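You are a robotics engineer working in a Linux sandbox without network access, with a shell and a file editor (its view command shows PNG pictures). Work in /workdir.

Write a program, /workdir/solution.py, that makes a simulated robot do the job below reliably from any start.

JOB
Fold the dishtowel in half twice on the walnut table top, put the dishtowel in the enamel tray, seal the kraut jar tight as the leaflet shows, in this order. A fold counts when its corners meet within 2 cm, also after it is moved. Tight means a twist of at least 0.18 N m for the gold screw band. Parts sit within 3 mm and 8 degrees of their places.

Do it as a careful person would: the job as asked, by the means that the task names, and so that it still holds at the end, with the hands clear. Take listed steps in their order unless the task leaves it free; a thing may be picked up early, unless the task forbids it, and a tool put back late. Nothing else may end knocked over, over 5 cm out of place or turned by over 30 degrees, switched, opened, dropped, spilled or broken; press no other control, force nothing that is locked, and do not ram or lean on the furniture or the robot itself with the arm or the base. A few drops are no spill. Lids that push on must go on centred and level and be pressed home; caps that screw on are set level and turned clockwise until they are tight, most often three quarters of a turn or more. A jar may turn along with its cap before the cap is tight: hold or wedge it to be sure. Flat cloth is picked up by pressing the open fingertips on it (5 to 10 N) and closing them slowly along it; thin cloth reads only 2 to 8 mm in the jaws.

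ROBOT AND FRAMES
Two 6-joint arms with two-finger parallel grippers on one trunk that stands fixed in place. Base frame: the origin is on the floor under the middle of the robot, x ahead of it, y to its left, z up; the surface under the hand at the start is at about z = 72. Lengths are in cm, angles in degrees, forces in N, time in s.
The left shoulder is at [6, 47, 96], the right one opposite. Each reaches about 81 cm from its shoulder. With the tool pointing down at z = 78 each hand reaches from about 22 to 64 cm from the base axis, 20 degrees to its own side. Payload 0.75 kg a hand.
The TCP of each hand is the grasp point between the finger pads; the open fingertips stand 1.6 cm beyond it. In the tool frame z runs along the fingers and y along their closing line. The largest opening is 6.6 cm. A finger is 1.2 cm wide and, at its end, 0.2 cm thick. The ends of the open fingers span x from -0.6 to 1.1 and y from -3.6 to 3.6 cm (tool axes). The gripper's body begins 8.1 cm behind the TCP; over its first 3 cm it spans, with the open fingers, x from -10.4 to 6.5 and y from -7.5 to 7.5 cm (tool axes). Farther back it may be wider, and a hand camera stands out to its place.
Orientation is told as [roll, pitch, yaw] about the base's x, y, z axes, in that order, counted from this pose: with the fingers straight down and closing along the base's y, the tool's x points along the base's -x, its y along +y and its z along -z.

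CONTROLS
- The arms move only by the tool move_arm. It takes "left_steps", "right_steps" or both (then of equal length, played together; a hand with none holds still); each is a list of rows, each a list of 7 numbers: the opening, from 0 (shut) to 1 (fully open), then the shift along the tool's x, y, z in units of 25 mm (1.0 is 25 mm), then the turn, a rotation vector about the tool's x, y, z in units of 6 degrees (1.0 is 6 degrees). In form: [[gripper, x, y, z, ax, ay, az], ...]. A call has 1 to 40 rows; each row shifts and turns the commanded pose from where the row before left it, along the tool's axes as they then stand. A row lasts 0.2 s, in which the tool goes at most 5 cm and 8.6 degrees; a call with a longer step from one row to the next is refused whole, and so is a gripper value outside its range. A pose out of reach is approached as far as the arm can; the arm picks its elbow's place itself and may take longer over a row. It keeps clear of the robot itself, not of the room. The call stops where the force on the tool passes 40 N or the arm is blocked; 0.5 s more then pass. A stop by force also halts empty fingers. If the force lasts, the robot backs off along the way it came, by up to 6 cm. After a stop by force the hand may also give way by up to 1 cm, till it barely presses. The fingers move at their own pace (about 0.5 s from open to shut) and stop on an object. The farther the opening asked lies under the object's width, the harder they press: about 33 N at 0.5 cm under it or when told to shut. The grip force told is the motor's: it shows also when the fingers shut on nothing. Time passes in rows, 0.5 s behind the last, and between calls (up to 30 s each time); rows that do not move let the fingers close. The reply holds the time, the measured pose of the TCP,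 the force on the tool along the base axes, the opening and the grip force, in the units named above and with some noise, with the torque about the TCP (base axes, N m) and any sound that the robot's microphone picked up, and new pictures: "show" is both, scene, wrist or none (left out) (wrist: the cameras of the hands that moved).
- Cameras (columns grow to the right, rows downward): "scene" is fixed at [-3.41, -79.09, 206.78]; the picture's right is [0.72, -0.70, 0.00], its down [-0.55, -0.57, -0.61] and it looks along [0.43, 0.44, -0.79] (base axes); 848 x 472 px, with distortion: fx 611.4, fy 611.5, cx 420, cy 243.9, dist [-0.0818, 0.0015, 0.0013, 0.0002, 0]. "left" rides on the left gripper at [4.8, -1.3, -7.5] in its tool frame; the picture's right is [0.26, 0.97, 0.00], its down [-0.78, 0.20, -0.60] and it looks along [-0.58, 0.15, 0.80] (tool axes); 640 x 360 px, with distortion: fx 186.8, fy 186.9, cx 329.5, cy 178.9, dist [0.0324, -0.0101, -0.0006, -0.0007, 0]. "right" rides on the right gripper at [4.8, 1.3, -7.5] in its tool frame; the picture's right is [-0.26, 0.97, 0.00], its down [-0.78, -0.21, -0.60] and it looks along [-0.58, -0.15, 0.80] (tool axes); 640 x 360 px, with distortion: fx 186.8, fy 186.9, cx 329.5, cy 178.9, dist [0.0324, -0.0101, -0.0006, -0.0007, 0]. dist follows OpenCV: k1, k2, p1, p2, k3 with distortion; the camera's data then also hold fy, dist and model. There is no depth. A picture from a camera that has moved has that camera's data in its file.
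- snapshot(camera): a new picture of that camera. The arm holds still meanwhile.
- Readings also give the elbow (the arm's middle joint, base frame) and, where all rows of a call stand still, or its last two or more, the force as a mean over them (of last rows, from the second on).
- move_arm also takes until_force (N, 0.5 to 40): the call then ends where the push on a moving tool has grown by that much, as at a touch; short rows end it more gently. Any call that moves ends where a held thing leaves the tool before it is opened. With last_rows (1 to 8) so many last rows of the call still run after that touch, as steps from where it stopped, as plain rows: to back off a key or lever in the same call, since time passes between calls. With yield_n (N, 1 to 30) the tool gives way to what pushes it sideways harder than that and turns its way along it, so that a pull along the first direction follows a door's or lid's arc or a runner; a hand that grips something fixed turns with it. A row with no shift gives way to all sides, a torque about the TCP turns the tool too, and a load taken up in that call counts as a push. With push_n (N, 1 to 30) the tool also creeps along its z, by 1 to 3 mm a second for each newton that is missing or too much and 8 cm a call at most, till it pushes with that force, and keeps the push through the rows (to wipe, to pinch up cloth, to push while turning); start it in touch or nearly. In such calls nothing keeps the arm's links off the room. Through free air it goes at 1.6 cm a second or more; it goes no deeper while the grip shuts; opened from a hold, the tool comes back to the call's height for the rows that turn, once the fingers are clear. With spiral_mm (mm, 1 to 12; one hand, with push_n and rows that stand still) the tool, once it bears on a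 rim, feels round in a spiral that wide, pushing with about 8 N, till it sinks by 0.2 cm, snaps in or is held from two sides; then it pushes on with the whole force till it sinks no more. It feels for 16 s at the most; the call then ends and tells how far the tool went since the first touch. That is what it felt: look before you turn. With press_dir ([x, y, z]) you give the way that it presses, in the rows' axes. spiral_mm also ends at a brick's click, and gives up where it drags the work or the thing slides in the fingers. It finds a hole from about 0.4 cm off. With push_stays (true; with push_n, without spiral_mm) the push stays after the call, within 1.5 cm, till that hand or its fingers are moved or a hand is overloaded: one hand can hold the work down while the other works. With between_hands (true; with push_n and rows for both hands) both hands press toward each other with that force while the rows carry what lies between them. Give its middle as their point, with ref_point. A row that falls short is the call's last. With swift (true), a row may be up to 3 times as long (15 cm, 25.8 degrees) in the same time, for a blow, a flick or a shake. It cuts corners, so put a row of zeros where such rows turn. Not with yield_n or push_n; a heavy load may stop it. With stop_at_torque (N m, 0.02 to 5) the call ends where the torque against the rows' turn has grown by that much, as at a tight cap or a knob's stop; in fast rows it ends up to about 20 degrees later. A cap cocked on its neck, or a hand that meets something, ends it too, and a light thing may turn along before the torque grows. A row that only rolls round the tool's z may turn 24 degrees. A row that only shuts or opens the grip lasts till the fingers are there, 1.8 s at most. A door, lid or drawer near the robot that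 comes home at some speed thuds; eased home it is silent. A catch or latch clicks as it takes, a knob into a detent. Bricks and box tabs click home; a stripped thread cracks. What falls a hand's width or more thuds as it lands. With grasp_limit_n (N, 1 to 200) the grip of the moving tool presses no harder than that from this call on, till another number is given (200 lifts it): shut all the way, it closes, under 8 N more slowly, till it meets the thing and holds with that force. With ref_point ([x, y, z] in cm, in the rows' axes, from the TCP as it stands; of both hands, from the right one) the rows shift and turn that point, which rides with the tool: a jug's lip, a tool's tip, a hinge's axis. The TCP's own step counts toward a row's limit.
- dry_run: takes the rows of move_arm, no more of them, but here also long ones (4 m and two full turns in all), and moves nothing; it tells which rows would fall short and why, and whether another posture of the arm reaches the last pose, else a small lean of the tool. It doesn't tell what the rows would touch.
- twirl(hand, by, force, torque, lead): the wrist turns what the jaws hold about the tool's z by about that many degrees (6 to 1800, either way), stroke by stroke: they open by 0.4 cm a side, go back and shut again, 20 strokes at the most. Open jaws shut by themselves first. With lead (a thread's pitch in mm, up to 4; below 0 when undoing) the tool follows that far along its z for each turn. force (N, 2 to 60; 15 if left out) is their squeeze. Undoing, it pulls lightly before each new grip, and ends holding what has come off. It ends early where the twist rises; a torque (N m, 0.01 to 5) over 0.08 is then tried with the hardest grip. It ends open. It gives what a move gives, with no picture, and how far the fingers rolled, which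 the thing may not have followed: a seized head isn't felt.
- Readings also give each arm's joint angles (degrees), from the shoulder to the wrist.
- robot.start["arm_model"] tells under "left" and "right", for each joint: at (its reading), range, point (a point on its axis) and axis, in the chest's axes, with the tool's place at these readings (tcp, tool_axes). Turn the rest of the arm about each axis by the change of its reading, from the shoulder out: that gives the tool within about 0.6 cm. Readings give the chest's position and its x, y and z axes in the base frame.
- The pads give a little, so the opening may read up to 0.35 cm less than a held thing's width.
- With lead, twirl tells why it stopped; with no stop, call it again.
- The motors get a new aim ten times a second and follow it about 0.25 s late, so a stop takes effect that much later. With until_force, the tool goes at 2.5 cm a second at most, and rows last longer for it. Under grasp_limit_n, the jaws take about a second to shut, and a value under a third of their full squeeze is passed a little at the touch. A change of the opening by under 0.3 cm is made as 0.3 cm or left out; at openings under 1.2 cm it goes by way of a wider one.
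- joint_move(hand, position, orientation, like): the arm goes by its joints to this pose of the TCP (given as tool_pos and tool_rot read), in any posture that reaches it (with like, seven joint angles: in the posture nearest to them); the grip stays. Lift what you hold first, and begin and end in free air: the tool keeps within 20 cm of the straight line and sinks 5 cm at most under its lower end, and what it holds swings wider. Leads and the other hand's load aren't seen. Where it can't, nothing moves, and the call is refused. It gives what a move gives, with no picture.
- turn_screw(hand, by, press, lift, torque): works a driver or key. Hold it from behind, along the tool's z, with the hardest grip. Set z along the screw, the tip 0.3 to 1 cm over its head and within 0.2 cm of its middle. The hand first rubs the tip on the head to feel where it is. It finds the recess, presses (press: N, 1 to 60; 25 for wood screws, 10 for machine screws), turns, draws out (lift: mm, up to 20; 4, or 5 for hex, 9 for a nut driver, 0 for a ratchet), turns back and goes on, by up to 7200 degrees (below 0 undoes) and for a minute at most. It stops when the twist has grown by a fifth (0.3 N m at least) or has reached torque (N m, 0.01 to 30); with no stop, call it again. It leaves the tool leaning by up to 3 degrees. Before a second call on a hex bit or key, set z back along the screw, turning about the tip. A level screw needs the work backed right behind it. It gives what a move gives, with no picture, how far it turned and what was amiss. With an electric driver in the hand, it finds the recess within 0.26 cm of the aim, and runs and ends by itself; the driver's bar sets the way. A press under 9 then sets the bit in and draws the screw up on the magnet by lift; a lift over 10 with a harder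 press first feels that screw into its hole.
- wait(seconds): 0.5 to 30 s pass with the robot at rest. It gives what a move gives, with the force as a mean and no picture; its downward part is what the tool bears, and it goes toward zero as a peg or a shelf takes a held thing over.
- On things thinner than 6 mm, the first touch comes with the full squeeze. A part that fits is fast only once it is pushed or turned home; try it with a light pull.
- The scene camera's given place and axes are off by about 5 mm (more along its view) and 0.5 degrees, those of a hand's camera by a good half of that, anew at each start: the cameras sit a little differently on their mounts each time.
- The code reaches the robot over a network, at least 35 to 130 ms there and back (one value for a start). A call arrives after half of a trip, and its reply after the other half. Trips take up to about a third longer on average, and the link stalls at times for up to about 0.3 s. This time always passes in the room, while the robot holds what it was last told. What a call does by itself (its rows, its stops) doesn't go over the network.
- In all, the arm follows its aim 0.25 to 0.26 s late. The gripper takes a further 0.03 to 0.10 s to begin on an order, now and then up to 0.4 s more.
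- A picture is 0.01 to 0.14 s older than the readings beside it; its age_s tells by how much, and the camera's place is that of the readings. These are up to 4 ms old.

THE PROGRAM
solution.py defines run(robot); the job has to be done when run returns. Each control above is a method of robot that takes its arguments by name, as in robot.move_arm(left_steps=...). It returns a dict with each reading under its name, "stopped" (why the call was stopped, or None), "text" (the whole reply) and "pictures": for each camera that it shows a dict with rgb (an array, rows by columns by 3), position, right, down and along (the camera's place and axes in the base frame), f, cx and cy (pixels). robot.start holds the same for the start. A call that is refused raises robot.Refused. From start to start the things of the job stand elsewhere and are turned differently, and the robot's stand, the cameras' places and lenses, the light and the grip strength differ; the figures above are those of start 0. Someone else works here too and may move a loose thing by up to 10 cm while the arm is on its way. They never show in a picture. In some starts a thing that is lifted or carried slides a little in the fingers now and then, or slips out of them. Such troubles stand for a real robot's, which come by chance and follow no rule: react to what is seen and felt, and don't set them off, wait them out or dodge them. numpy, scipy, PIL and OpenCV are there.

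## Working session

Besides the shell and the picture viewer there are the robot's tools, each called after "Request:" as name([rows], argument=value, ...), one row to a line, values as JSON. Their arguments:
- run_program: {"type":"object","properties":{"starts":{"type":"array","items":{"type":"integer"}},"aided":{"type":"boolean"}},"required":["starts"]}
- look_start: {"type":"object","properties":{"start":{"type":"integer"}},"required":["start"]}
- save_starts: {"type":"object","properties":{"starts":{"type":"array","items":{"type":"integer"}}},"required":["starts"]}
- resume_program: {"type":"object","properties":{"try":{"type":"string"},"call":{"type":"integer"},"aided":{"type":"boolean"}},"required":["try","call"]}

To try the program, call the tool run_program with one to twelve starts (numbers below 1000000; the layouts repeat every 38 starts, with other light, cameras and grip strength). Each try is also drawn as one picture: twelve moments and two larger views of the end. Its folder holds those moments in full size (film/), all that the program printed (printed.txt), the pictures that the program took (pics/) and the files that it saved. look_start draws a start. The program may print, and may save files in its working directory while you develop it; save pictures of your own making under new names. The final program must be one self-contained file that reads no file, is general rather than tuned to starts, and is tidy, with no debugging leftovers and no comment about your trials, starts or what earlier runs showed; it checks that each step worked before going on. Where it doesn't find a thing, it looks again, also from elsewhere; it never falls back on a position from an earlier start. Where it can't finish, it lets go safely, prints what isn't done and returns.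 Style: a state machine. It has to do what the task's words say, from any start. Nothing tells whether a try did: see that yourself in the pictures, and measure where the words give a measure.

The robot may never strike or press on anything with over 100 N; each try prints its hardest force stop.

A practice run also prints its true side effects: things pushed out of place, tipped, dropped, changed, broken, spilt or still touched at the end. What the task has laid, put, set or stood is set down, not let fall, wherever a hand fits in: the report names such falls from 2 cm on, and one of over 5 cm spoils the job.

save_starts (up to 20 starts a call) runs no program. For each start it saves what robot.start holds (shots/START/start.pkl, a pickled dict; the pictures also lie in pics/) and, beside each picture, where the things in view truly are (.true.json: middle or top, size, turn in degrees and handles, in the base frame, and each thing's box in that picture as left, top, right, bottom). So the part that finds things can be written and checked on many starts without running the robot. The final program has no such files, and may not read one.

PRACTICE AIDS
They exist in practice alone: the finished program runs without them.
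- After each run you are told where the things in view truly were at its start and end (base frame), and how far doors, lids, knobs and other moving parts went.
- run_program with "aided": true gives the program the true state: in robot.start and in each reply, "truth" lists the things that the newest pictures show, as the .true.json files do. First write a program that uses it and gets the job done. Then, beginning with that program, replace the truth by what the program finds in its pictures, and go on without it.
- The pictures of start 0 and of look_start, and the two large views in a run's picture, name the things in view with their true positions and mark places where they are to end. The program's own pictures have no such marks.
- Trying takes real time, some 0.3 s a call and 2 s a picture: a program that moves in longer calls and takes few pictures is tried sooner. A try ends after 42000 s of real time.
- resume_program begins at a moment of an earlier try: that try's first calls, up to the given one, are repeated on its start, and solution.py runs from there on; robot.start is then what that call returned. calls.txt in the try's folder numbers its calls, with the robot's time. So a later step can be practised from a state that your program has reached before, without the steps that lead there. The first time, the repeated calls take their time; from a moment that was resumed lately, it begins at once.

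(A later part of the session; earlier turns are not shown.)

Request:
run_program(starts=[0,2,3,4,5,6,7,8,11,13,14,44], aided=true)

```text
start 0: the program ran to its end; ended at 58 s after 21 calls; force stops 0; side effects: none; picture: runs/028_start0/film.png
truly, at the start (base frame, cm): dishtowel middle [50.9, -5.1, 72.1], its own corners [[35.7, 15.8, 72.1], [35.7, -24.4, 72.1], [65.5, -25.4, 72.1], [65.4, 14.9, 72.1]], 100% lying open; walnut table top top [64.0, -3.0, 72.0], turned -90.0 degrees; enamel tray top [62.4, -41.7, 72.4], turned -114.0 degrees; kraut jar middle [67.7, 20.4, 77.7], turned 87.0 degrees; stoneware pickle weight middle [48.4, 36.5, 73.0], turned -60.0 degrees; orange jar gasket middle [68.4, 36.6, 74.4], turned -96.0 degrees; white airlock lid middle [50.7, 22.9, 73.0], turned -70.0 degrees; black rubber bung middle [50.1, 29.0, 72.9], turned 98.0 degrees; clear airlock chamber middle [40.1, 34.4, 74.5], turned 155.0 degrees; green airlock bell middle [57.9, 23.4, 73.5], turned -62.0 degrees; gold screw band middle [53.5, 51.2, 72.9], turned 62.0 degrees; red airlock cap middle [41.9, 31.6, 72.8], turned -80.0 degrees
truly, at the end (base frame, cm): dishtowel middle [38.3, 7.2, 72.6], its own corners [[39.9, 19.7, 72.1], [43.9, 15.2, 72.3], [39.5, 18.8, 72.3], [41.7, 19.1, 72.1]], 29% lying open; walnut table top top [64.0, -3.0, 72.0], turned -90.0 degrees; enamel tray top [62.4, -41.7, 72.4], turned -114.0 degrees; kraut jar middle [67.7, 20.4, 77.7], turned 87.0 degrees; stoneware pickle weight middle [48.4, 36.5, 73.0], turned -60.0 degrees; orange jar gasket middle [68.4, 36.6, 74.4], turned -96.0 degrees; white airlock lid middle [50.7, 22.9, 73.0], turned -70.0 degrees; black rubber bung middle [50.1, 29.0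, 72.9], turned 98.0 degrees; clear airlock chamber middle [40.1, 34.4, 74.5], turned 155.0 degrees; green airlock bell middle [57.9, 23.4, 73.5], turned -62.0 degrees; gold screw band middle [53.5, 51.2, 72.9], turned 62.0 degrees; red airlock cap middle [41.9, 31.6, 72.8], turned -80.0 degrees; airlock parts board middle [62.5, 37.3, 73.5], turned -96.0 degrees
^^^^^^^^^^^^^^^^^^^^^^^^^^^^^^^^^^^^^^^^^^^^^^^^^^^^^^^^^^^^^^^^^^^^^^^^^^^^^^^^^^^^^^^^^^^^^^^^^^^^^
  File "solution.py", line 643, in move
    raise Trouble("a move was cut short: " + self.stopped)
<run_path>.Trouble: a move was cut short: left hand out of reach, approached as far as the arm can

start 2: the program ran to its end; ended at 62 s after 22 calls; force stops 0; side effects: none; picture: runs/028_start2/film.png
truly, at the start (base frame, cm): dishtowel middle [43.9, -9.4, 72.1], its own corners [[29.8, 12.3, 72.1], [27.8, -27.9, 72.1], [57.4, -30.4, 72.1], [59.4, 9.8, 72.1]], 100% lying open; walnut table top top [59.0, -8.0, 72.0], turned -90.0 degrees; enamel tray top [50.6, -46.4, 72.4], turned -73.0 degrees; kraut jar middle [61.9, 19.6, 77.7], turned -152.0 degrees; stoneware pickle weight middle [36.6, 20.6, 73.0], turned -141.0 degrees; orange jar gasket middle [62.1, 35.1, 74.4], turned -114.0 degrees; white airlock lid middle [34.6, 28.0, 73.0], turned 180.0 degrees; black rubber bung middle [44.6, 16.0, 72.9], turned -178.0 degrees; clear airlock chamber middle [61.9, 41.9, 74.5], turned 108.0 degrees; green airlock bell middle [39.9, 37.5, 73.5], turned 55.0 degrees; gold screw band middle [45.7, 24.5, 72.9], turned -113.0 degrees; red airlock cap middle [29.9, 17.8, 72.8], turned -28.0 degrees; airlock parts board middle [56.7, 37.5, 73.5], turned -114.0 degrees
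truly, at the end (base frame, cm): dishtowel middle [40.3, 1.5, 72.8], its own corners [[48.4, 10.5, 72.1], [43.1, 11.5, 73.5], [42.1, 6.0, 72.3], [48.7, 8.1, 72.2]], 27% lying open; walnut table top top [59.0, -8.0, 72.0], turned -90.0 degrees; enamel tray top [50.6, -46.4, 72.4], turned -73.0 degrees; kraut jar middle [61.9, 19.6, 77.7], turned -152.0 degrees; stoneware pickle weight middle [36.6, 20.6, 73.0], turned -141.0 degrees; orange jar gasket middle [62.1, 35.1, 74.4], turned -114.0 degrees; white airlock lid middle [34.6, 28.0, 73.0], turned 180.0 degrees; black rubber bung middle [44.6, 16.0, 72.9], turned -178.0 degrees; clear airlock chamber middle [61.9, 41.9, 74.5], turned 108.0 degrees; green airlock bell middle [39.9, 37.5, 73.5], turned 55.0 degrees; gold screw band middle [45.7, 24.5, 72.9], turned -113.0 degrees; red airlock cap middle [29.9, 17.8, 72.8], turned -28.0 degrees; airlock parts board middle [56.7, 37.5, 73.5], turned -114.0 degrees; enamel tray middle [50.6, -46.4, 73.2], turned -73.0 degrees
^^^^^^^^^^^^^^^^^^^^^^^^^^^^^^^^^^^^^^^^^^^^^^^^^^^^^^^^^^^^^^^^^^^^^^^^^^^^^^^^^^^^^^^^^^^^^^^^^^^^
  File "solution.py", line 643, in move
    raise Trouble("a move was cut short: " + self.stopped)
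<run_path>.Trouble: a move was cut short: right hand out of reach, approached as far as the arm can

start 3: the program ran to its end; ended at 70 s after 29 calls; force stops 0; side effects: kraut towel is still touched; picture: runs/028_start3/film.png
truly, at the start (base frame, cm): dishtowel middle [45.9, -0.1, 72.1], its own corners [[30.7, 20.8, 72.1], [30.7, -19.4, 72.1], [60.5, -20.4, 72.1], [60.4, 19.9, 72.1]], 100% lying open; walnut table top top [59.0, 2.0, 72.0], turned -90.0 degrees; enamel tray top [50.7, -34.0, 72.4], turned -96.0 degrees; kraut jar middle [51.0, 30.5, 77.7], turned 166.0 degrees; stoneware pickle weight middle [61.9, 26.5, 73.0], turned 3.0 degrees; orange jar gasket middle [57.7, 45.5, 74.4], turned -96.0 degrees; white airlock lid middle [37.8, 30.6, 73.0], turned 128.0 degrees; black rubber bung middle [65.6, 43.7, 72.9], turned 84.0 degrees; clear airlock chamber middle [51.9, 51.9, 74.5], turned 129.0 degrees; green airlock bell middle [69.7, 31.0, 73.5], turned -70.0 degrees; gold screw band middle [33.9, 46.8, 72.9], turned -153.0 degrees; red airlock cap middle [29.0, 31.0, 72.8], turned -39.0 degrees; airlock parts board middle [51.7, 46.2, 73.5], turned -96.0 degrees; enamel tray middle [50.7, -34.0, 73.2], turned -96.0 degrees
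truly, at the end (base frame, cm): dishtowel middle [38.9, 11.9, 72.8], its own corners [[46.0, 21.5, 72.1], [41.2, 22.3, 72.2], [39.3, 25.3, 72.1], [46.2, 20.0, 72.3]], 27% lying open; walnut table top top [59.0, 2.0, 72.0], turned -90.0 degrees; kraut jar middle [51.0, 30.5, 77.7], turned 166.0 degrees; stoneware pickle weight middle [61.9, 26.5, 73.0], turned 3.0 degrees; orange jar gasket middle [57.7, 45.5, 74.4], turned -96.0 degrees; white airlock lid middle [37.8, 30.6, 73.0], turned 128.0 degrees; black rubber bung middle [65.6, 43.7, 72.9], turned 84.0 degrees; clear airlock chamber middle [51.9, 51.9, 74.5], turned 129.0 degrees; green airlock bell middle [69.7, 31.0, 73.5], turned -70.0 degrees; gold screw band middle [33.9, 46.8, 72.9], turned -153.0 degrees; red airlock cap middle [29.0, 31.0, 72.8], turned -39.0 degrees; airlock parts board middle [51.7, 46.2, 73.5], turned -96.0 degrees; enamel tray middle [50.7, -34.0, 73.2], turned -96.0 degrees; kraut jar leaflet middle [77.6, 4.2, 85.3], turned -92.0 degrees
ree=False)
    ~~~~~~~~^^^^^^^^^^^^^^^^^^^^^^^^^^^^^^^^^^^^^^^^^^^^^^^^^^^^^^^^^^^^^^^^^^^^^^^^^^^^^^
  File "solution.py", line 643, in move
    raise Trouble("a move was cut short: " + self.stopped)
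<run_path>.Trouble: a move was cut short: left hand out of reach, approached as far as the arm can

start 4: the program ran to its end; ended at 96 s after 35 calls; force stops 0; side effects: none; picture: runs/028_start4/film.png
truly, at the start (base frame, cm): dishtowel middle [45.9, -0.1, 72.1], its own corners [[30.7, 20.8, 72.1], [30.7, -19.4, 72.1], [60.5, -20.4, 72.1], [60.4, 19.9, 72.1]], 100% lying open; walnut table top top [59.0, 2.0, 72.0], turned -90.0 degrees; enamel tray top [53.2, -38.2, 72.4], turned -89.0 degrees; kraut jar middle [56.6, 25.5, 77.7], turned -81.0 degrees; stoneware pickle weight middle [52.5, 33.8, 73.0], turned -3.0 degrees; orange jar gasket middle [54.8, 43.5, 74.4], turned -103.0 degrees; white airlock lid middle [45.5, 31.3, 73.0], turned -146.0 degrees; black rubber bung middle [62.1, 48.4, 72.9], turned -80.0 degrees; clear airlock chamber middle [25.9, 31.7, 74.5], turned 35.0 degrees; green airlock bell middle [66.7, 26.1, 73.5], turned 24.0 degrees; gold screw band middle [35.3, 25.6, 72.9], turned -27.0 degrees; red airlock cap middle [34.6, 40.8, 72.8], turned 49.0 degrees; airlock parts board middle [49.0, 44.8, 73.5], turned -103.0 degrees
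truly, at the end (base frame, cm): dishtowel middle [41.0, 6.7, 73.5], its own corners [[49.3, 12.6, 72.1], [44.3, 13.0, 72.2], [42.7, 16.0, 72.1], [49.2, 10.1, 72.2]], 20% lying open; walnut table top top [59.0, 2.0, 72.0], turned -90.0 degrees; enamel tray top [53.2, -38.2, 72.4], turned -89.0 degrees; kraut jar middle [56.6, 25.5, 77.7], turned -81.0 degrees; stoneware pickle weight middle [52.5, 33.8, 73.0], turned -3.0 degrees; orange jar gasket middle [54.8, 43.5, 74.4], turned -103.0 degrees; white airlock lid middle [45.5, 31.3, 73.0], turned -146.0 degrees; black rubber bung middle [62.1, 48.4, 72.9], turned -80.0 degrees; clear airlock chamber middle [25.9, 31.7, 74.5], turned 35.0 degrees; green airlock bell middle [66.7, 26.1, 73.5], turned 24.0 degrees; gold screw band middle [35.3, 25.6, 72.9], turned -27.0 degrees; red airlock cap middle [34.6, 40.8, 72.8], turned 49.0 degrees; kraut jar leaflet middle [78.2, -3.0, 85.3], turned -98.0 degrees; enamel tray middle [53.2, -38.2, 73.2], turned -89.0 degrees; airlock parts board middle [49.0, 44.8, 73.5], turned -103.0 degrees
or(R,[up(p,0)],hd)
                                                                                                  ~~~~~~~~^^^^^^^^^^^^^^^^
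  File "solution.py", line 1635, in tilt_for
    raise Trouble(f'no reach {a.name} {pts[0]} {hd}')
<run_path>.Trouble: no reach right [59.35 -3.35 72.  ] 0.0

start 5: the program ran to its end; ended at 59 s after 22 calls; force stops 0; side effects: none; picture: runs/028_start5/film.png
truly, at the start (base frame, cm): dishtowel middle [44.2, -0.2, 72.1], its own corners [[28.0, 20.0, 72.1], [29.8, -20.1, 72.1], [59.5, -19.8, 72.1], [57.7, 20.4, 72.1]], 100% lying open; walnut table top top [59.0, 2.0, 72.0], turned -90.0 degrees; kraut jar middle [52.9, 33.0, 77.7], turned -90.0 degrees; stoneware pickle weight middle [45.3, 54.7, 73.0], turned -55.0 degrees; orange jar gasket middle [56.5, 43.0, 74.4], turned -90.0 degrees; white airlock lid middle [66.5, 47.4, 73.0], turned -114.0 degrees; black rubber bung middle [51.9, 49.0, 72.9], turned -23.0 degrees; clear airlock chamber middle [37.5, 26.7, 74.5], turned 41.0 degrees; green airlock bell middle [72.1, 30.7, 73.5], turned 37.0 degrees; gold screw band middle [28.6, 36.0, 72.9], turned 167.0 degrees; red airlock cap middle [40.9, 24.5, 72.8], turned 122.0 degrees; airlock parts board middle [50.5, 43.0, 73.5], turned -90.0 degrees; kraut jar leaflet middle [75.6, -0.2, 85.3], turned -83.0 degrees
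truly, at the end (base frame, cm): dishtowel middle [35.9, 9.3, 72.7], its own corners [[33.6, 22.2, 72.1], [39.0, 17.6, 72.5], [36.0, 20.7, 72.5], [34.6, 21.7, 72.2]], 29% lying open; walnut table top top [59.0, 2.0, 72.0], turned -90.0 degrees; enamel tray top [56.0, -38.0, 72.4], turned -95.0 degrees; kraut jar middle [52.9, 33.0, 77.7], turned -90.0 degrees; stoneware pickle weight middle [45.3, 54.7, 73.0], turned -55.0 degrees; orange jar gasket middle [56.5, 43.0, 74.4], turned -90.0 degrees; white airlock lid middle [66.5, 47.4, 73.0], turned -114.0 degrees; black rubber bung middle [51.9, 49.0, 72.9], turned -23.0 degrees; clear airlock chamber middle [37.5, 26.7, 74.5], turned 41.0 degrees; green airlock bell middle [72.1, 30.7, 73.5], turned 37.0 degrees; gold screw band middle [28.6, 36.0, 72.9], turned 167.0 degrees; red airlock cap middle [40.9, 24.5, 72.8], turned 122.0 degrees; airlock parts board middle [50.5, 43.0, 73.5], turned -90.0 degrees
^^^^^^^^^^^^^^^^^^^^^^^^^^^^^^^^^^^^^^^^^^^^^^^^^^^^^^^^^^^^^^^^^^^^^^^^^^^^^^^^^^^^^^^^^^^^^^^^^^^^^
  File "solution.py", line 643, in move
    raise Trouble("a move was cut short: " + self.stopped)
<run_path>.Trouble: a move was cut short: left hand out of reach, approached as far as the arm can

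start 6: the program ran to its end; ended at 125 s after 46 calls; force stops 1, the hardest at 45 N; side effects: none; picture: runs/028_start6/film.png
truly, at the start (base frame, cm): dishtowel middle [46.9, -5.9, 72.1], its own corners [[30.7, 14.3, 72.1], [32.5, -25.8, 72.1], [62.2, -25.6, 72.1], [60.4, 14.6, 72.1]], 100% lying open; walnut table top top [59.0, -3.0, 72.0], turned -90.0 degrees; enamel tray top [43.9, -43.5, 72.4], turned -79.0 degrees; kraut jar middle [60.3, 21.4, 77.7], turned -77.0 degrees; stoneware pickle weight middle [38.5, 21.3, 73.0], turned -180.0 degrees; orange jar gasket middle [56.0, 38.3, 74.4], turned -87.0 degrees; white airlock lid middle [49.0, 20.5, 73.0], turned -34.0 degrees; black rubber bung middle [44.9, 28.9, 72.9], turned 150.0 degrees; clear airlock chamber middle [33.4, 28.0, 74.5], turned -162.0 degrees; green airlock bell middle [51.1, 46.0, 73.5], turned 124.0 degrees; gold screw band middle [31.7, 35.8, 72.9], turned 151.0 degrees; red airlock cap middle [64.4, 34.2, 72.8], turned 137.0 degrees; airlock parts board middle [50.0, 38.0, 73.5], turned -87.0 degrees
truly, at the end (base frame, cm): dishtowel middle [40.3, -8.8, 72.6], its own corners [[31.7, -0.2, 72.1], [33.0, -3.7, 72.6], [29.8, -3.4, 72.1], [32.8, 0.5, 72.2]], 28% lying open; walnut table top top [59.0, -3.0, 72.0], turned -90.0 degrees; enamel tray top [44.3, -44.5, 72.4], turned -79.0 degrees; kraut jar middle [60.3, 21.4, 77.7], turned -77.0 degrees; stoneware pickle weight middle [38.5, 21.3, 73.0], turned -180.0 degrees; orange jar gasket middle [56.0, 38.3, 74.4], turned -87.0 degrees; white airlock lid middle [49.0, 20.5, 73.0], turned -34.0 degrees; black rubber bung middle [44.9, 28.9, 72.9], turned 150.0 degrees; green airlock bell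 middle [51.1, 46.0, 73.5], turned 124.0 degrees; gold screw band middle [31.7, 35.8, 72.9], turned 151.0 degrees; red airlock cap middle [64.4, 34.2, 72.8], turned 137.0 degrees; enamel tray middle [44.3, -44.5, 73.2], turned -79.0 degrees; airlock parts board middle [50.0, 38.0, 73.5], turned -87.0 degrees

start 7: the program ran to its end; ended at 60 s after 22 calls; force stops 0; side effects: none; picture: runs/028_start7/film.png
truly, at the start (base frame, cm): dishtowel middle [43.4, 0.2, 72.1], its own corners [[28.6, 21.4, 72.1], [27.9, -18.8, 72.1], [57.6, -20.4, 72.1], [58.2, 19.9, 72.1]], 100% lying open; walnut table top top [59.0, 2.0, 72.0], turned -90.0 degrees; enamel tray top [50.2, -39.2, 72.4], turned -117.0 degrees; kraut jar middle [49.4, 30.0, 77.7], turned -2.0 degrees; stoneware pickle weight middle [69.2, 40.2, 73.0], turned -7.0 degrees; orange jar gasket middle [56.4, 45.1, 74.4], turned -78.0 degrees; white airlock lid middle [38.8, 27.2, 73.0], turned -108.0 degrees; black rubber bung middle [53.3, 35.7, 73.1], turned 38.0 degrees; clear airlock chamber middle [31.0, 42.7, 74.5], turned 58.0 degrees; green airlock bell middle [27.3, 33.3, 73.5], turned 139.0 degrees; gold screw band middle [28.1, 26.1, 72.9], turned -152.0 degrees; red airlock cap middle [67.7, 29.9, 72.8], turned 64.0 degrees; airlock parts board middle [50.5, 43.9, 73.5], turned -78.0 degrees; enamel tray middle [50.2, -39.2, 73.2], turned -117.0 degrees
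truly, at the end (base frame, cm): dishtowel middle [39.8, 10.8, 72.7], its own corners [[44.2, 22.6, 72.1], [45.7, 19.5, 72.5], [42.9, 22.3, 72.2], [45.2, 21.3, 72.2]], 27% lying open; walnut table top top [59.0, 2.0, 72.0], turned -90.0 degrees; enamel tray top [50.2, -39.2, 72.4], turned -117.0 degrees; kraut jar middle [49.4, 30.0, 77.7], turned -2.0 degrees; stoneware pickle weight middle [69.2, 40.2, 73.0], turned -7.0 degrees; orange jar gasket middle [56.4, 45.1, 74.4], turned -78.0 degrees; white airlock lid middle [38.8, 27.2, 73.0], turned -108.0 degrees; clear airlock chamber middle [31.0, 42.7, 74.5], turned 58.0 degrees; green airlock bell middle [27.3, 33.3, 73.5], turned 139.0 degrees; gold screw band middle [28.1, 26.1, 72.9], turned -152.0 degrees; red airlock cap middle [67.7, 29.9, 72.8], turned 64.0 degrees; airlock parts board middle [50.5, 43.9, 73.5], turned -78.0 degrees
^^^^^^^^^^^^^^^^^^^^^^^^^^^^^^^^^^^^^^^^^^^^^^^^^^^^^^^^^^^^^^^^^^^^^^^^^^^^^^^^^^^^^^^^^^^^^^^^^^^^^
  File "solution.py", line 643, in move
    raise Trouble("a move was cut short: " + self.stopped)
<run_path>.Trouble: a move was cut short: left hand out of reach, approached as far as the arm can

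start 8: the program ran to its end; ended at 60 s after 22 calls; force stops 0; side effects: none; picture: runs/028_start8/film.png
truly, at the start (base frame, cm): dishtowel middle [49.3, -11.0, 72.1], its own corners [[34.2, 10.0, 72.1], [34.0, -30.2, 72.1], [63.7, -31.4, 72.1], [63.9, 8.9, 72.1]], 100% lying open; walnut table top top [59.0, -8.0, 72.0], turned -90.0 degrees; enamel tray top [54.5, -47.2, 72.4], turned -83.0 degrees; kraut jar middle [61.6, 20.3, 77.7], turned -163.0 degrees; stoneware pickle weight middle [46.2, 12.3, 73.0], turned 179.0 degrees; orange jar gasket middle [55.8, 32.6, 74.4], turned -105.0 degrees; white airlock lid middle [42.7, 21.4, 73.0], turned 8.0 degrees; black rubber bung middle [63.4, 37.8, 72.9], turned -95.0 degrees; clear airlock chamber middle [50.7, 22.5, 74.5], turned -55.0 degrees; green airlock bell middle [37.1, 28.3, 73.5], turned 4.0 degrees; gold screw band middle [31.1, 16.8, 72.9], turned 168.0 degrees; red airlock cap middle [28.7, 33.8, 72.8], turned 116.0 degrees; airlock parts board middle [50.0, 34.1, 73.5], turned -105.0 degrees
truly, at the end (base frame, cm): dishtowel middle [38.5, 1.5, 72.6], its own corners [[38.0, 15.4, 72.1], [48.0, 7.5, 73.0], [45.7, 4.9, 72.1], [39.2, 14.5, 72.2]], 32% lying open; walnut table top top [59.0, -8.0, 72.0], turned -90.0 degrees; enamel tray top [54.5, -47.2, 72.4], turned -83.0 degrees; kraut jar middle [61.6, 20.3, 77.7], turned -163.0 degrees; stoneware pickle weight middle [46.2, 12.3, 73.0], turned 179.0 degrees; orange jar gasket middle [55.8, 32.6, 74.4], turned -105.0 degrees; white airlock lid middle [42.7, 21.4, 73.0], turned 8.0 degrees; black rubber bung middle [63.4, 37.8, 72.9], turned -95.0 degrees; clear airlock chamber middle [50.7, 22.5, 74.5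], turned -55.0 degrees; green airlock bell middle [37.1, 28.3, 73.5], turned 4.0 degrees; gold screw band middle [31.1, 16.8, 72.9], turned 168.0 degrees; red airlock cap middle [28.7, 33.8, 72.8], turned 116.0 degrees; airlock parts board middle [50.0, 34.1, 73.5], turned -105.0 degrees
^^^^^^^^^^^^^^^^^^^^^^^^^^^^^^^^^^^^^^^^^^^^^^^^^^^^^^^^^^^^^^^^^^^^^^^^^^^^^^^^^^^^^^^^^^^^^^^^^^^^^
  File "solution.py", line 643, in move
    raise Trouble("a move was cut short: " + self.stopped)
<run_path>.Trouble: a move was cut short: left hand out of reach, approached as far as the arm can

start 11: the program ran to its end; ended at 60 s after 21 calls; force stops 0; side effects: none; picture: runs/028_start11/film.png
truly, at the start (base frame, cm): dishtowel middle [40.9, -5.1, 72.1], its own corners [[25.7, 15.8, 72.1], [25.7, -24.4, 72.1], [55.5, -25.4, 72.1], [55.4, 14.9, 72.1]], 100% lying open; walnut table top top [54.0, -3.0, 72.0], turned -90.0 degrees; enamel tray top [53.4, -42.0, 72.4], turned -64.0 degrees; kraut jar middle [50.2, 23.0, 77.7], turned -82.0 degrees; stoneware pickle weight middle [34.5, 34.6, 73.0], turned -134.0 degrees; orange jar gasket middle [59.2, 39.2, 74.4], turned -124.0 degrees; white airlock lid middle [30.5, 24.7, 73.0], turned 24.0 degrees; black rubber bung middle [32.7, 16.5, 72.9], turned 171.0 degrees; clear airlock chamber middle [44.3, 17.7, 73.6], turned 1.0 degrees; green airlock bell middle [60.6, 24.2, 73.5], turned -45.0 degrees; gold screw band middle [36.4, 43.7, 72.9], turned 162.0 degrees; red airlock cap middle [37.3, 21.2, 72.8], turned 2.0 degrees; kraut jar leaflet middle [74.2, -0.6, 85.3], turned -94.0 degrees; airlock parts board middle [54.3, 42.5, 73.5], turned -124.0 degrees
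truly, at the end (base frame, cm): dishtowel middle [37.8, 6.0, 72.6], its own corners [[41.2, 18.2, 72.1], [44.6, 13.0, 72.1], [40.7, 17.0, 72.4], [41.9, 17.4, 72.2]], 29% lying open; walnut table top top [54.0, -3.0, 72.0], turned -90.0 degrees; enamel tray top [53.4, -42.0, 72.4], turned -64.0 degrees; kraut jar middle [50.2, 23.0, 77.7], turned -82.0 degrees; stoneware pickle weight middle [34.5, 34.6, 73.0], turned -134.0 degrees; orange jar gasket middle [59.2, 39.2, 74.4], turned -124.0 degrees; white airlock lid middle [30.5, 24.7, 73.0], turned 24.0 degrees; black rubber bung middle [32.4, 16.5, 73.0], turned 168.0 degrees; clear airlock chamber middle [43.8, 17.9, 73.6], turned 1.0 degrees; green airlock bell middle [60.6, 24.2, 73.5], turned -45.0 degrees; gold screw band middle [36.4, 43.7, 72.9], turned 162.0 degrees; red airlock cap middle [37.3, 21.2, 72.8], turned 2.0 degrees; airlock parts board middle [54.3, 42.5, 73.5], turned -124.0 degrees
^^^^^^^^^^^^^^^^^^^^^^^^^^^^^^^^^^^^^^^^^^^^^^^^^^^^^^^^^^^^^^^^^^^^^^^^^^^^^^^^^^^^^^^^^^^^^^^^^^^^^
  File "solution.py", line 643, in move
    raise Trouble("a move was cut short: " + self.stopped)
<run_path>.Trouble: a move was cut short: left hand out of reach, approached as far as the arm can

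start 13: the program ran to its end; ended at 128 s after 44 calls; force stops 0; side effects: none; picture: runs/028_start13/film.png
truly, at the start (base frame, cm): dishtowel middle [41.0, -5.1, 72.1], its own corners [[25.7, 15.8, 72.1], [25.8, -24.4, 72.1], [55.5, -25.4, 72.1], [55.4, 14.9, 72.1]], 100% lying open; walnut table top top [54.0, -3.0, 72.0], turned -90.0 degrees; kraut jar middle [50.3, 21.0, 77.7], turned -96.0 degrees; stoneware pickle weight middle [53.9, 29.7, 73.0], turned -98.0 degrees; orange jar gasket middle [62.3, 44.4, 74.4], turned -69.0 degrees; white airlock lid middle [38.5, 21.5, 73.0], turned -90.0 degrees; black rubber bung middle [42.5, 16.4, 72.9], turned 11.0 degrees; clear airlock chamber middle [36.3, 45.3, 74.5], turned -61.0 degrees; green airlock bell middle [23.6, 38.3, 73.5], turned -63.0 degrees; gold screw band middle [28.8, 21.1, 72.9], turned -162.0 degrees; red airlock cap middle [37.4, 34.6, 72.8], turned -117.0 degrees; airlock parts board middle [56.7, 42.3, 73.5], turned -69.0 degrees
truly, at the end (base frame, cm): dishtowel middle [47.7, -39.8, 73.8], its own corners [[35.3, -36.0, 72.5], [50.1, -27.0, 72.3], [43.2, -39.1, 73.0], [37.0, -35.9, 72.7]], 32% lying open; walnut table top top [54.0, -3.0, 72.0], turned -90.0 degrees; enamel tray top [46.4, -44.2, 72.4], turned -101.0 degrees; kraut jar middle [50.3, 21.0, 77.7], turned -96.0 degrees; stoneware pickle weight middle [53.9, 29.7, 73.0], turned -98.0 degrees; orange jar gasket middle [62.3, 44.4, 74.4], turned -69.0 degrees; white airlock lid middle [38.5, 21.5, 73.0], turned -90.0 degrees; black rubber bung middle [42.7, 19.8, 72.9], turned -118.0 degrees; clear airlock chamber middle [36.3, 45.3, 74.5], turned -61.0 degrees; green airlock bell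 middle [23.6, 38.3, 73.5], turned -63.0 degrees; gold screw band middle [29.5, 22.1, 72.9], turned -156.0 degrees; red airlock cap middle [37.4, 34.6, 72.8], turned -117.0 degrees; enamel tray middle [46.4, -44.2, 73.2], turned -101.0 degrees; airlock parts board middle [56.7, 42.3, 73.5], turned -69.0 degrees

start 14: the program ran to its end; ended at 126 s after 45 calls; force stops 0; side effects: none; picture: runs/028_start14/film.png
truly, at the start (base frame, cm): dishtowel middle [47.4, -1.5, 72.1], its own corners [[32.1, 19.4, 72.1], [32.1, -20.8, 72.1], [61.8, -21.8, 72.1], [61.8, 18.4, 72.1]], 100% lying open; walnut table top top [59.0, 2.0, 72.0], turned -90.0 degrees; enamel tray top [54.0, -38.2, 72.4], turned -117.0 degrees; kraut jar middle [50.1, 29.1, 77.7], turned -71.0 degrees; stoneware pickle weight middle [67.7, 33.8, 73.0], turned -110.0 degrees; orange jar gasket middle [56.5, 43.0, 74.4], turned -90.0 degrees; white airlock lid middle [60.8, 32.5, 73.0], turned 98.0 degrees; black rubber bung middle [62.9, 40.4, 72.9], turned -159.0 degrees; clear airlock chamber middle [26.3, 29.6, 74.5], turned 118.0 degrees; green airlock bell middle [36.7, 33.7, 73.5], turned 156.0 degrees; gold screw band middle [55.5, 55.7, 72.9], turned -122.0 degrees; red airlock cap middle [37.7, 24.5, 72.8], turned -49.0 degrees; airlock parts board middle [50.5, 43.0, 73.5], turned -90.0 degrees
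truly, at the end (base frame, cm): dishtowel middle [43.4, 3.7, 73.6], its own corners [[43.9, 1.0, 72.1], [46.3, 15.7, 72.3], [45.6, 19.6, 72.1], [46.5, 5.2, 72.1]], 31% lying open; walnut table top top [59.0, 2.0, 72.0], turned -90.0 degrees; enamel tray top [54.6, -38.9, 72.4], turned -116.0 degrees; kraut jar middle [50.2, 24.5, 76.0], turned -4.0 degrees; stoneware pickle weight middle [67.7, 33.8, 73.0], turned -110.0 degrees; orange jar gasket middle [56.5, 43.0, 74.4], turned -90.0 degrees; white airlock lid middle [60.8, 32.5, 73.0], turned 98.0 degrees; black rubber bung middle [62.9, 40.4, 72.9], turned -159.0 degrees; clear airlock chamber middle [26.3, 29.6, 74.5], turned 118.0 degrees; green airlock bell middle [36.7, 33.7, 73.5], turned 156.0 degrees; gold screw band middle [55.5, 55.7, 72.9], turned -122.0 degrees; red airlock cap middle [37.7, 24.5, 72.8], turned -49.0 degrees; enamel tray middle [54.6, -38.9, 73.2], turned -116.0 degrees; airlock parts board middle [50.5, 43.0, 73.5], turned -90.0 degrees

start 44: the program ran to its end; ended at 120 s after 36 calls; force stops 0; side effects: none; picture: runs/028_start44/film.png
truly, at the start (base frame, cm): dishtowel middle [46.9, -5.9, 72.1], its own corners [[30.7, 14.3, 72.1], [32.5, -25.8, 72.1], [62.2, -25.5, 72.1], [60.4, 14.7, 72.1]], 100% lying open; walnut table top top [59.0, -3.0, 72.0], turned -90.0 degrees; enamel tray top [43.9, -43.5, 72.4], turned -79.0 degrees; kraut jar middle [60.2, 21.4, 77.7], turned -77.0 degrees; stoneware pickle weight middle [38.5, 21.4, 73.0], turned -180.0 degrees; orange jar gasket middle [55.9, 38.3, 74.4], turned -87.0 degrees; white airlock lid middle [48.9, 20.6, 73.0], turned -34.0 degrees; black rubber bung middle [44.9, 28.9, 72.9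], turned 150.0 degrees; clear airlock chamber middle [33.4, 28.0, 74.5], turned -161.0 degrees; green airlock bell middle [51.1, 46.1, 73.5], turned 124.0 degrees; gold screw band middle [31.7, 35.8, 72.9], turned 151.0 degrees; red airlock cap middle [64.4, 34.2, 72.8], turned 137.0 degrees; airlock parts board middle [49.9, 38.0, 73.5], turned -87.0 degrees
truly, at the end (base frame, cm): dishtowel middle [38.3, 6.3, 72.6], its own corners [[41.9, 18.3, 72.1], [42.8, 14.3, 72.5], [38.8, 18.7, 72.1], [43.2, 16.8, 72.1]], 28% lying open; walnut table top top [59.0, -3.0, 72.0], turned -90.0 degrees; enamel tray top [43.9, -43.5, 72.4], turned -79.0 degrees; kraut jar middle [60.2, 21.4, 77.7], turned -77.0 degrees; stoneware pickle weight middle [38.5, 21.4, 73.0], turned -180.0 degrees; orange jar gasket middle [55.9, 38.3, 74.4], turned -87.0 degrees; white airlock lid middle [48.9, 20.6, 73.0], turned -34.0 degrees; black rubber bung middle [44.9, 28.9, 72.9], turned 150.0 degrees; clear airlock chamber middle [33.4, 28.0, 74.5], turned -161.0 degrees; green airlock bell middle [51.1, 46.1, 73.5], turned 124.0 degrees; gold screw band middle [31.7, 35.8, 72.9], turned 151.0 degrees; red airlock cap middle [64.4, 34.2, 72.8], turned 137.0 degrees; airlock parts board middle [49.9, 38.0, 73.5], turned -87.0 degrees; enamel tray middle [43.9, -43.5, 73.2], turned -79.0 degrees
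^^^^^^^^^^^^^^^^^^^^^^^^^^^^^^^^^^^^^^^^^^^^^^^^^^^^^^^^^^^^^^^^^^^^^^^^^^^^^^^^^^^^^^^^^^^^^^^^^^^^
  File "solution.py", line 643, in move
    raise Trouble("a move was cut short: " + self.stopped)
<run_path>.Trouble: a move was cut short: right hand out of reach, approached as far as the arm can
```

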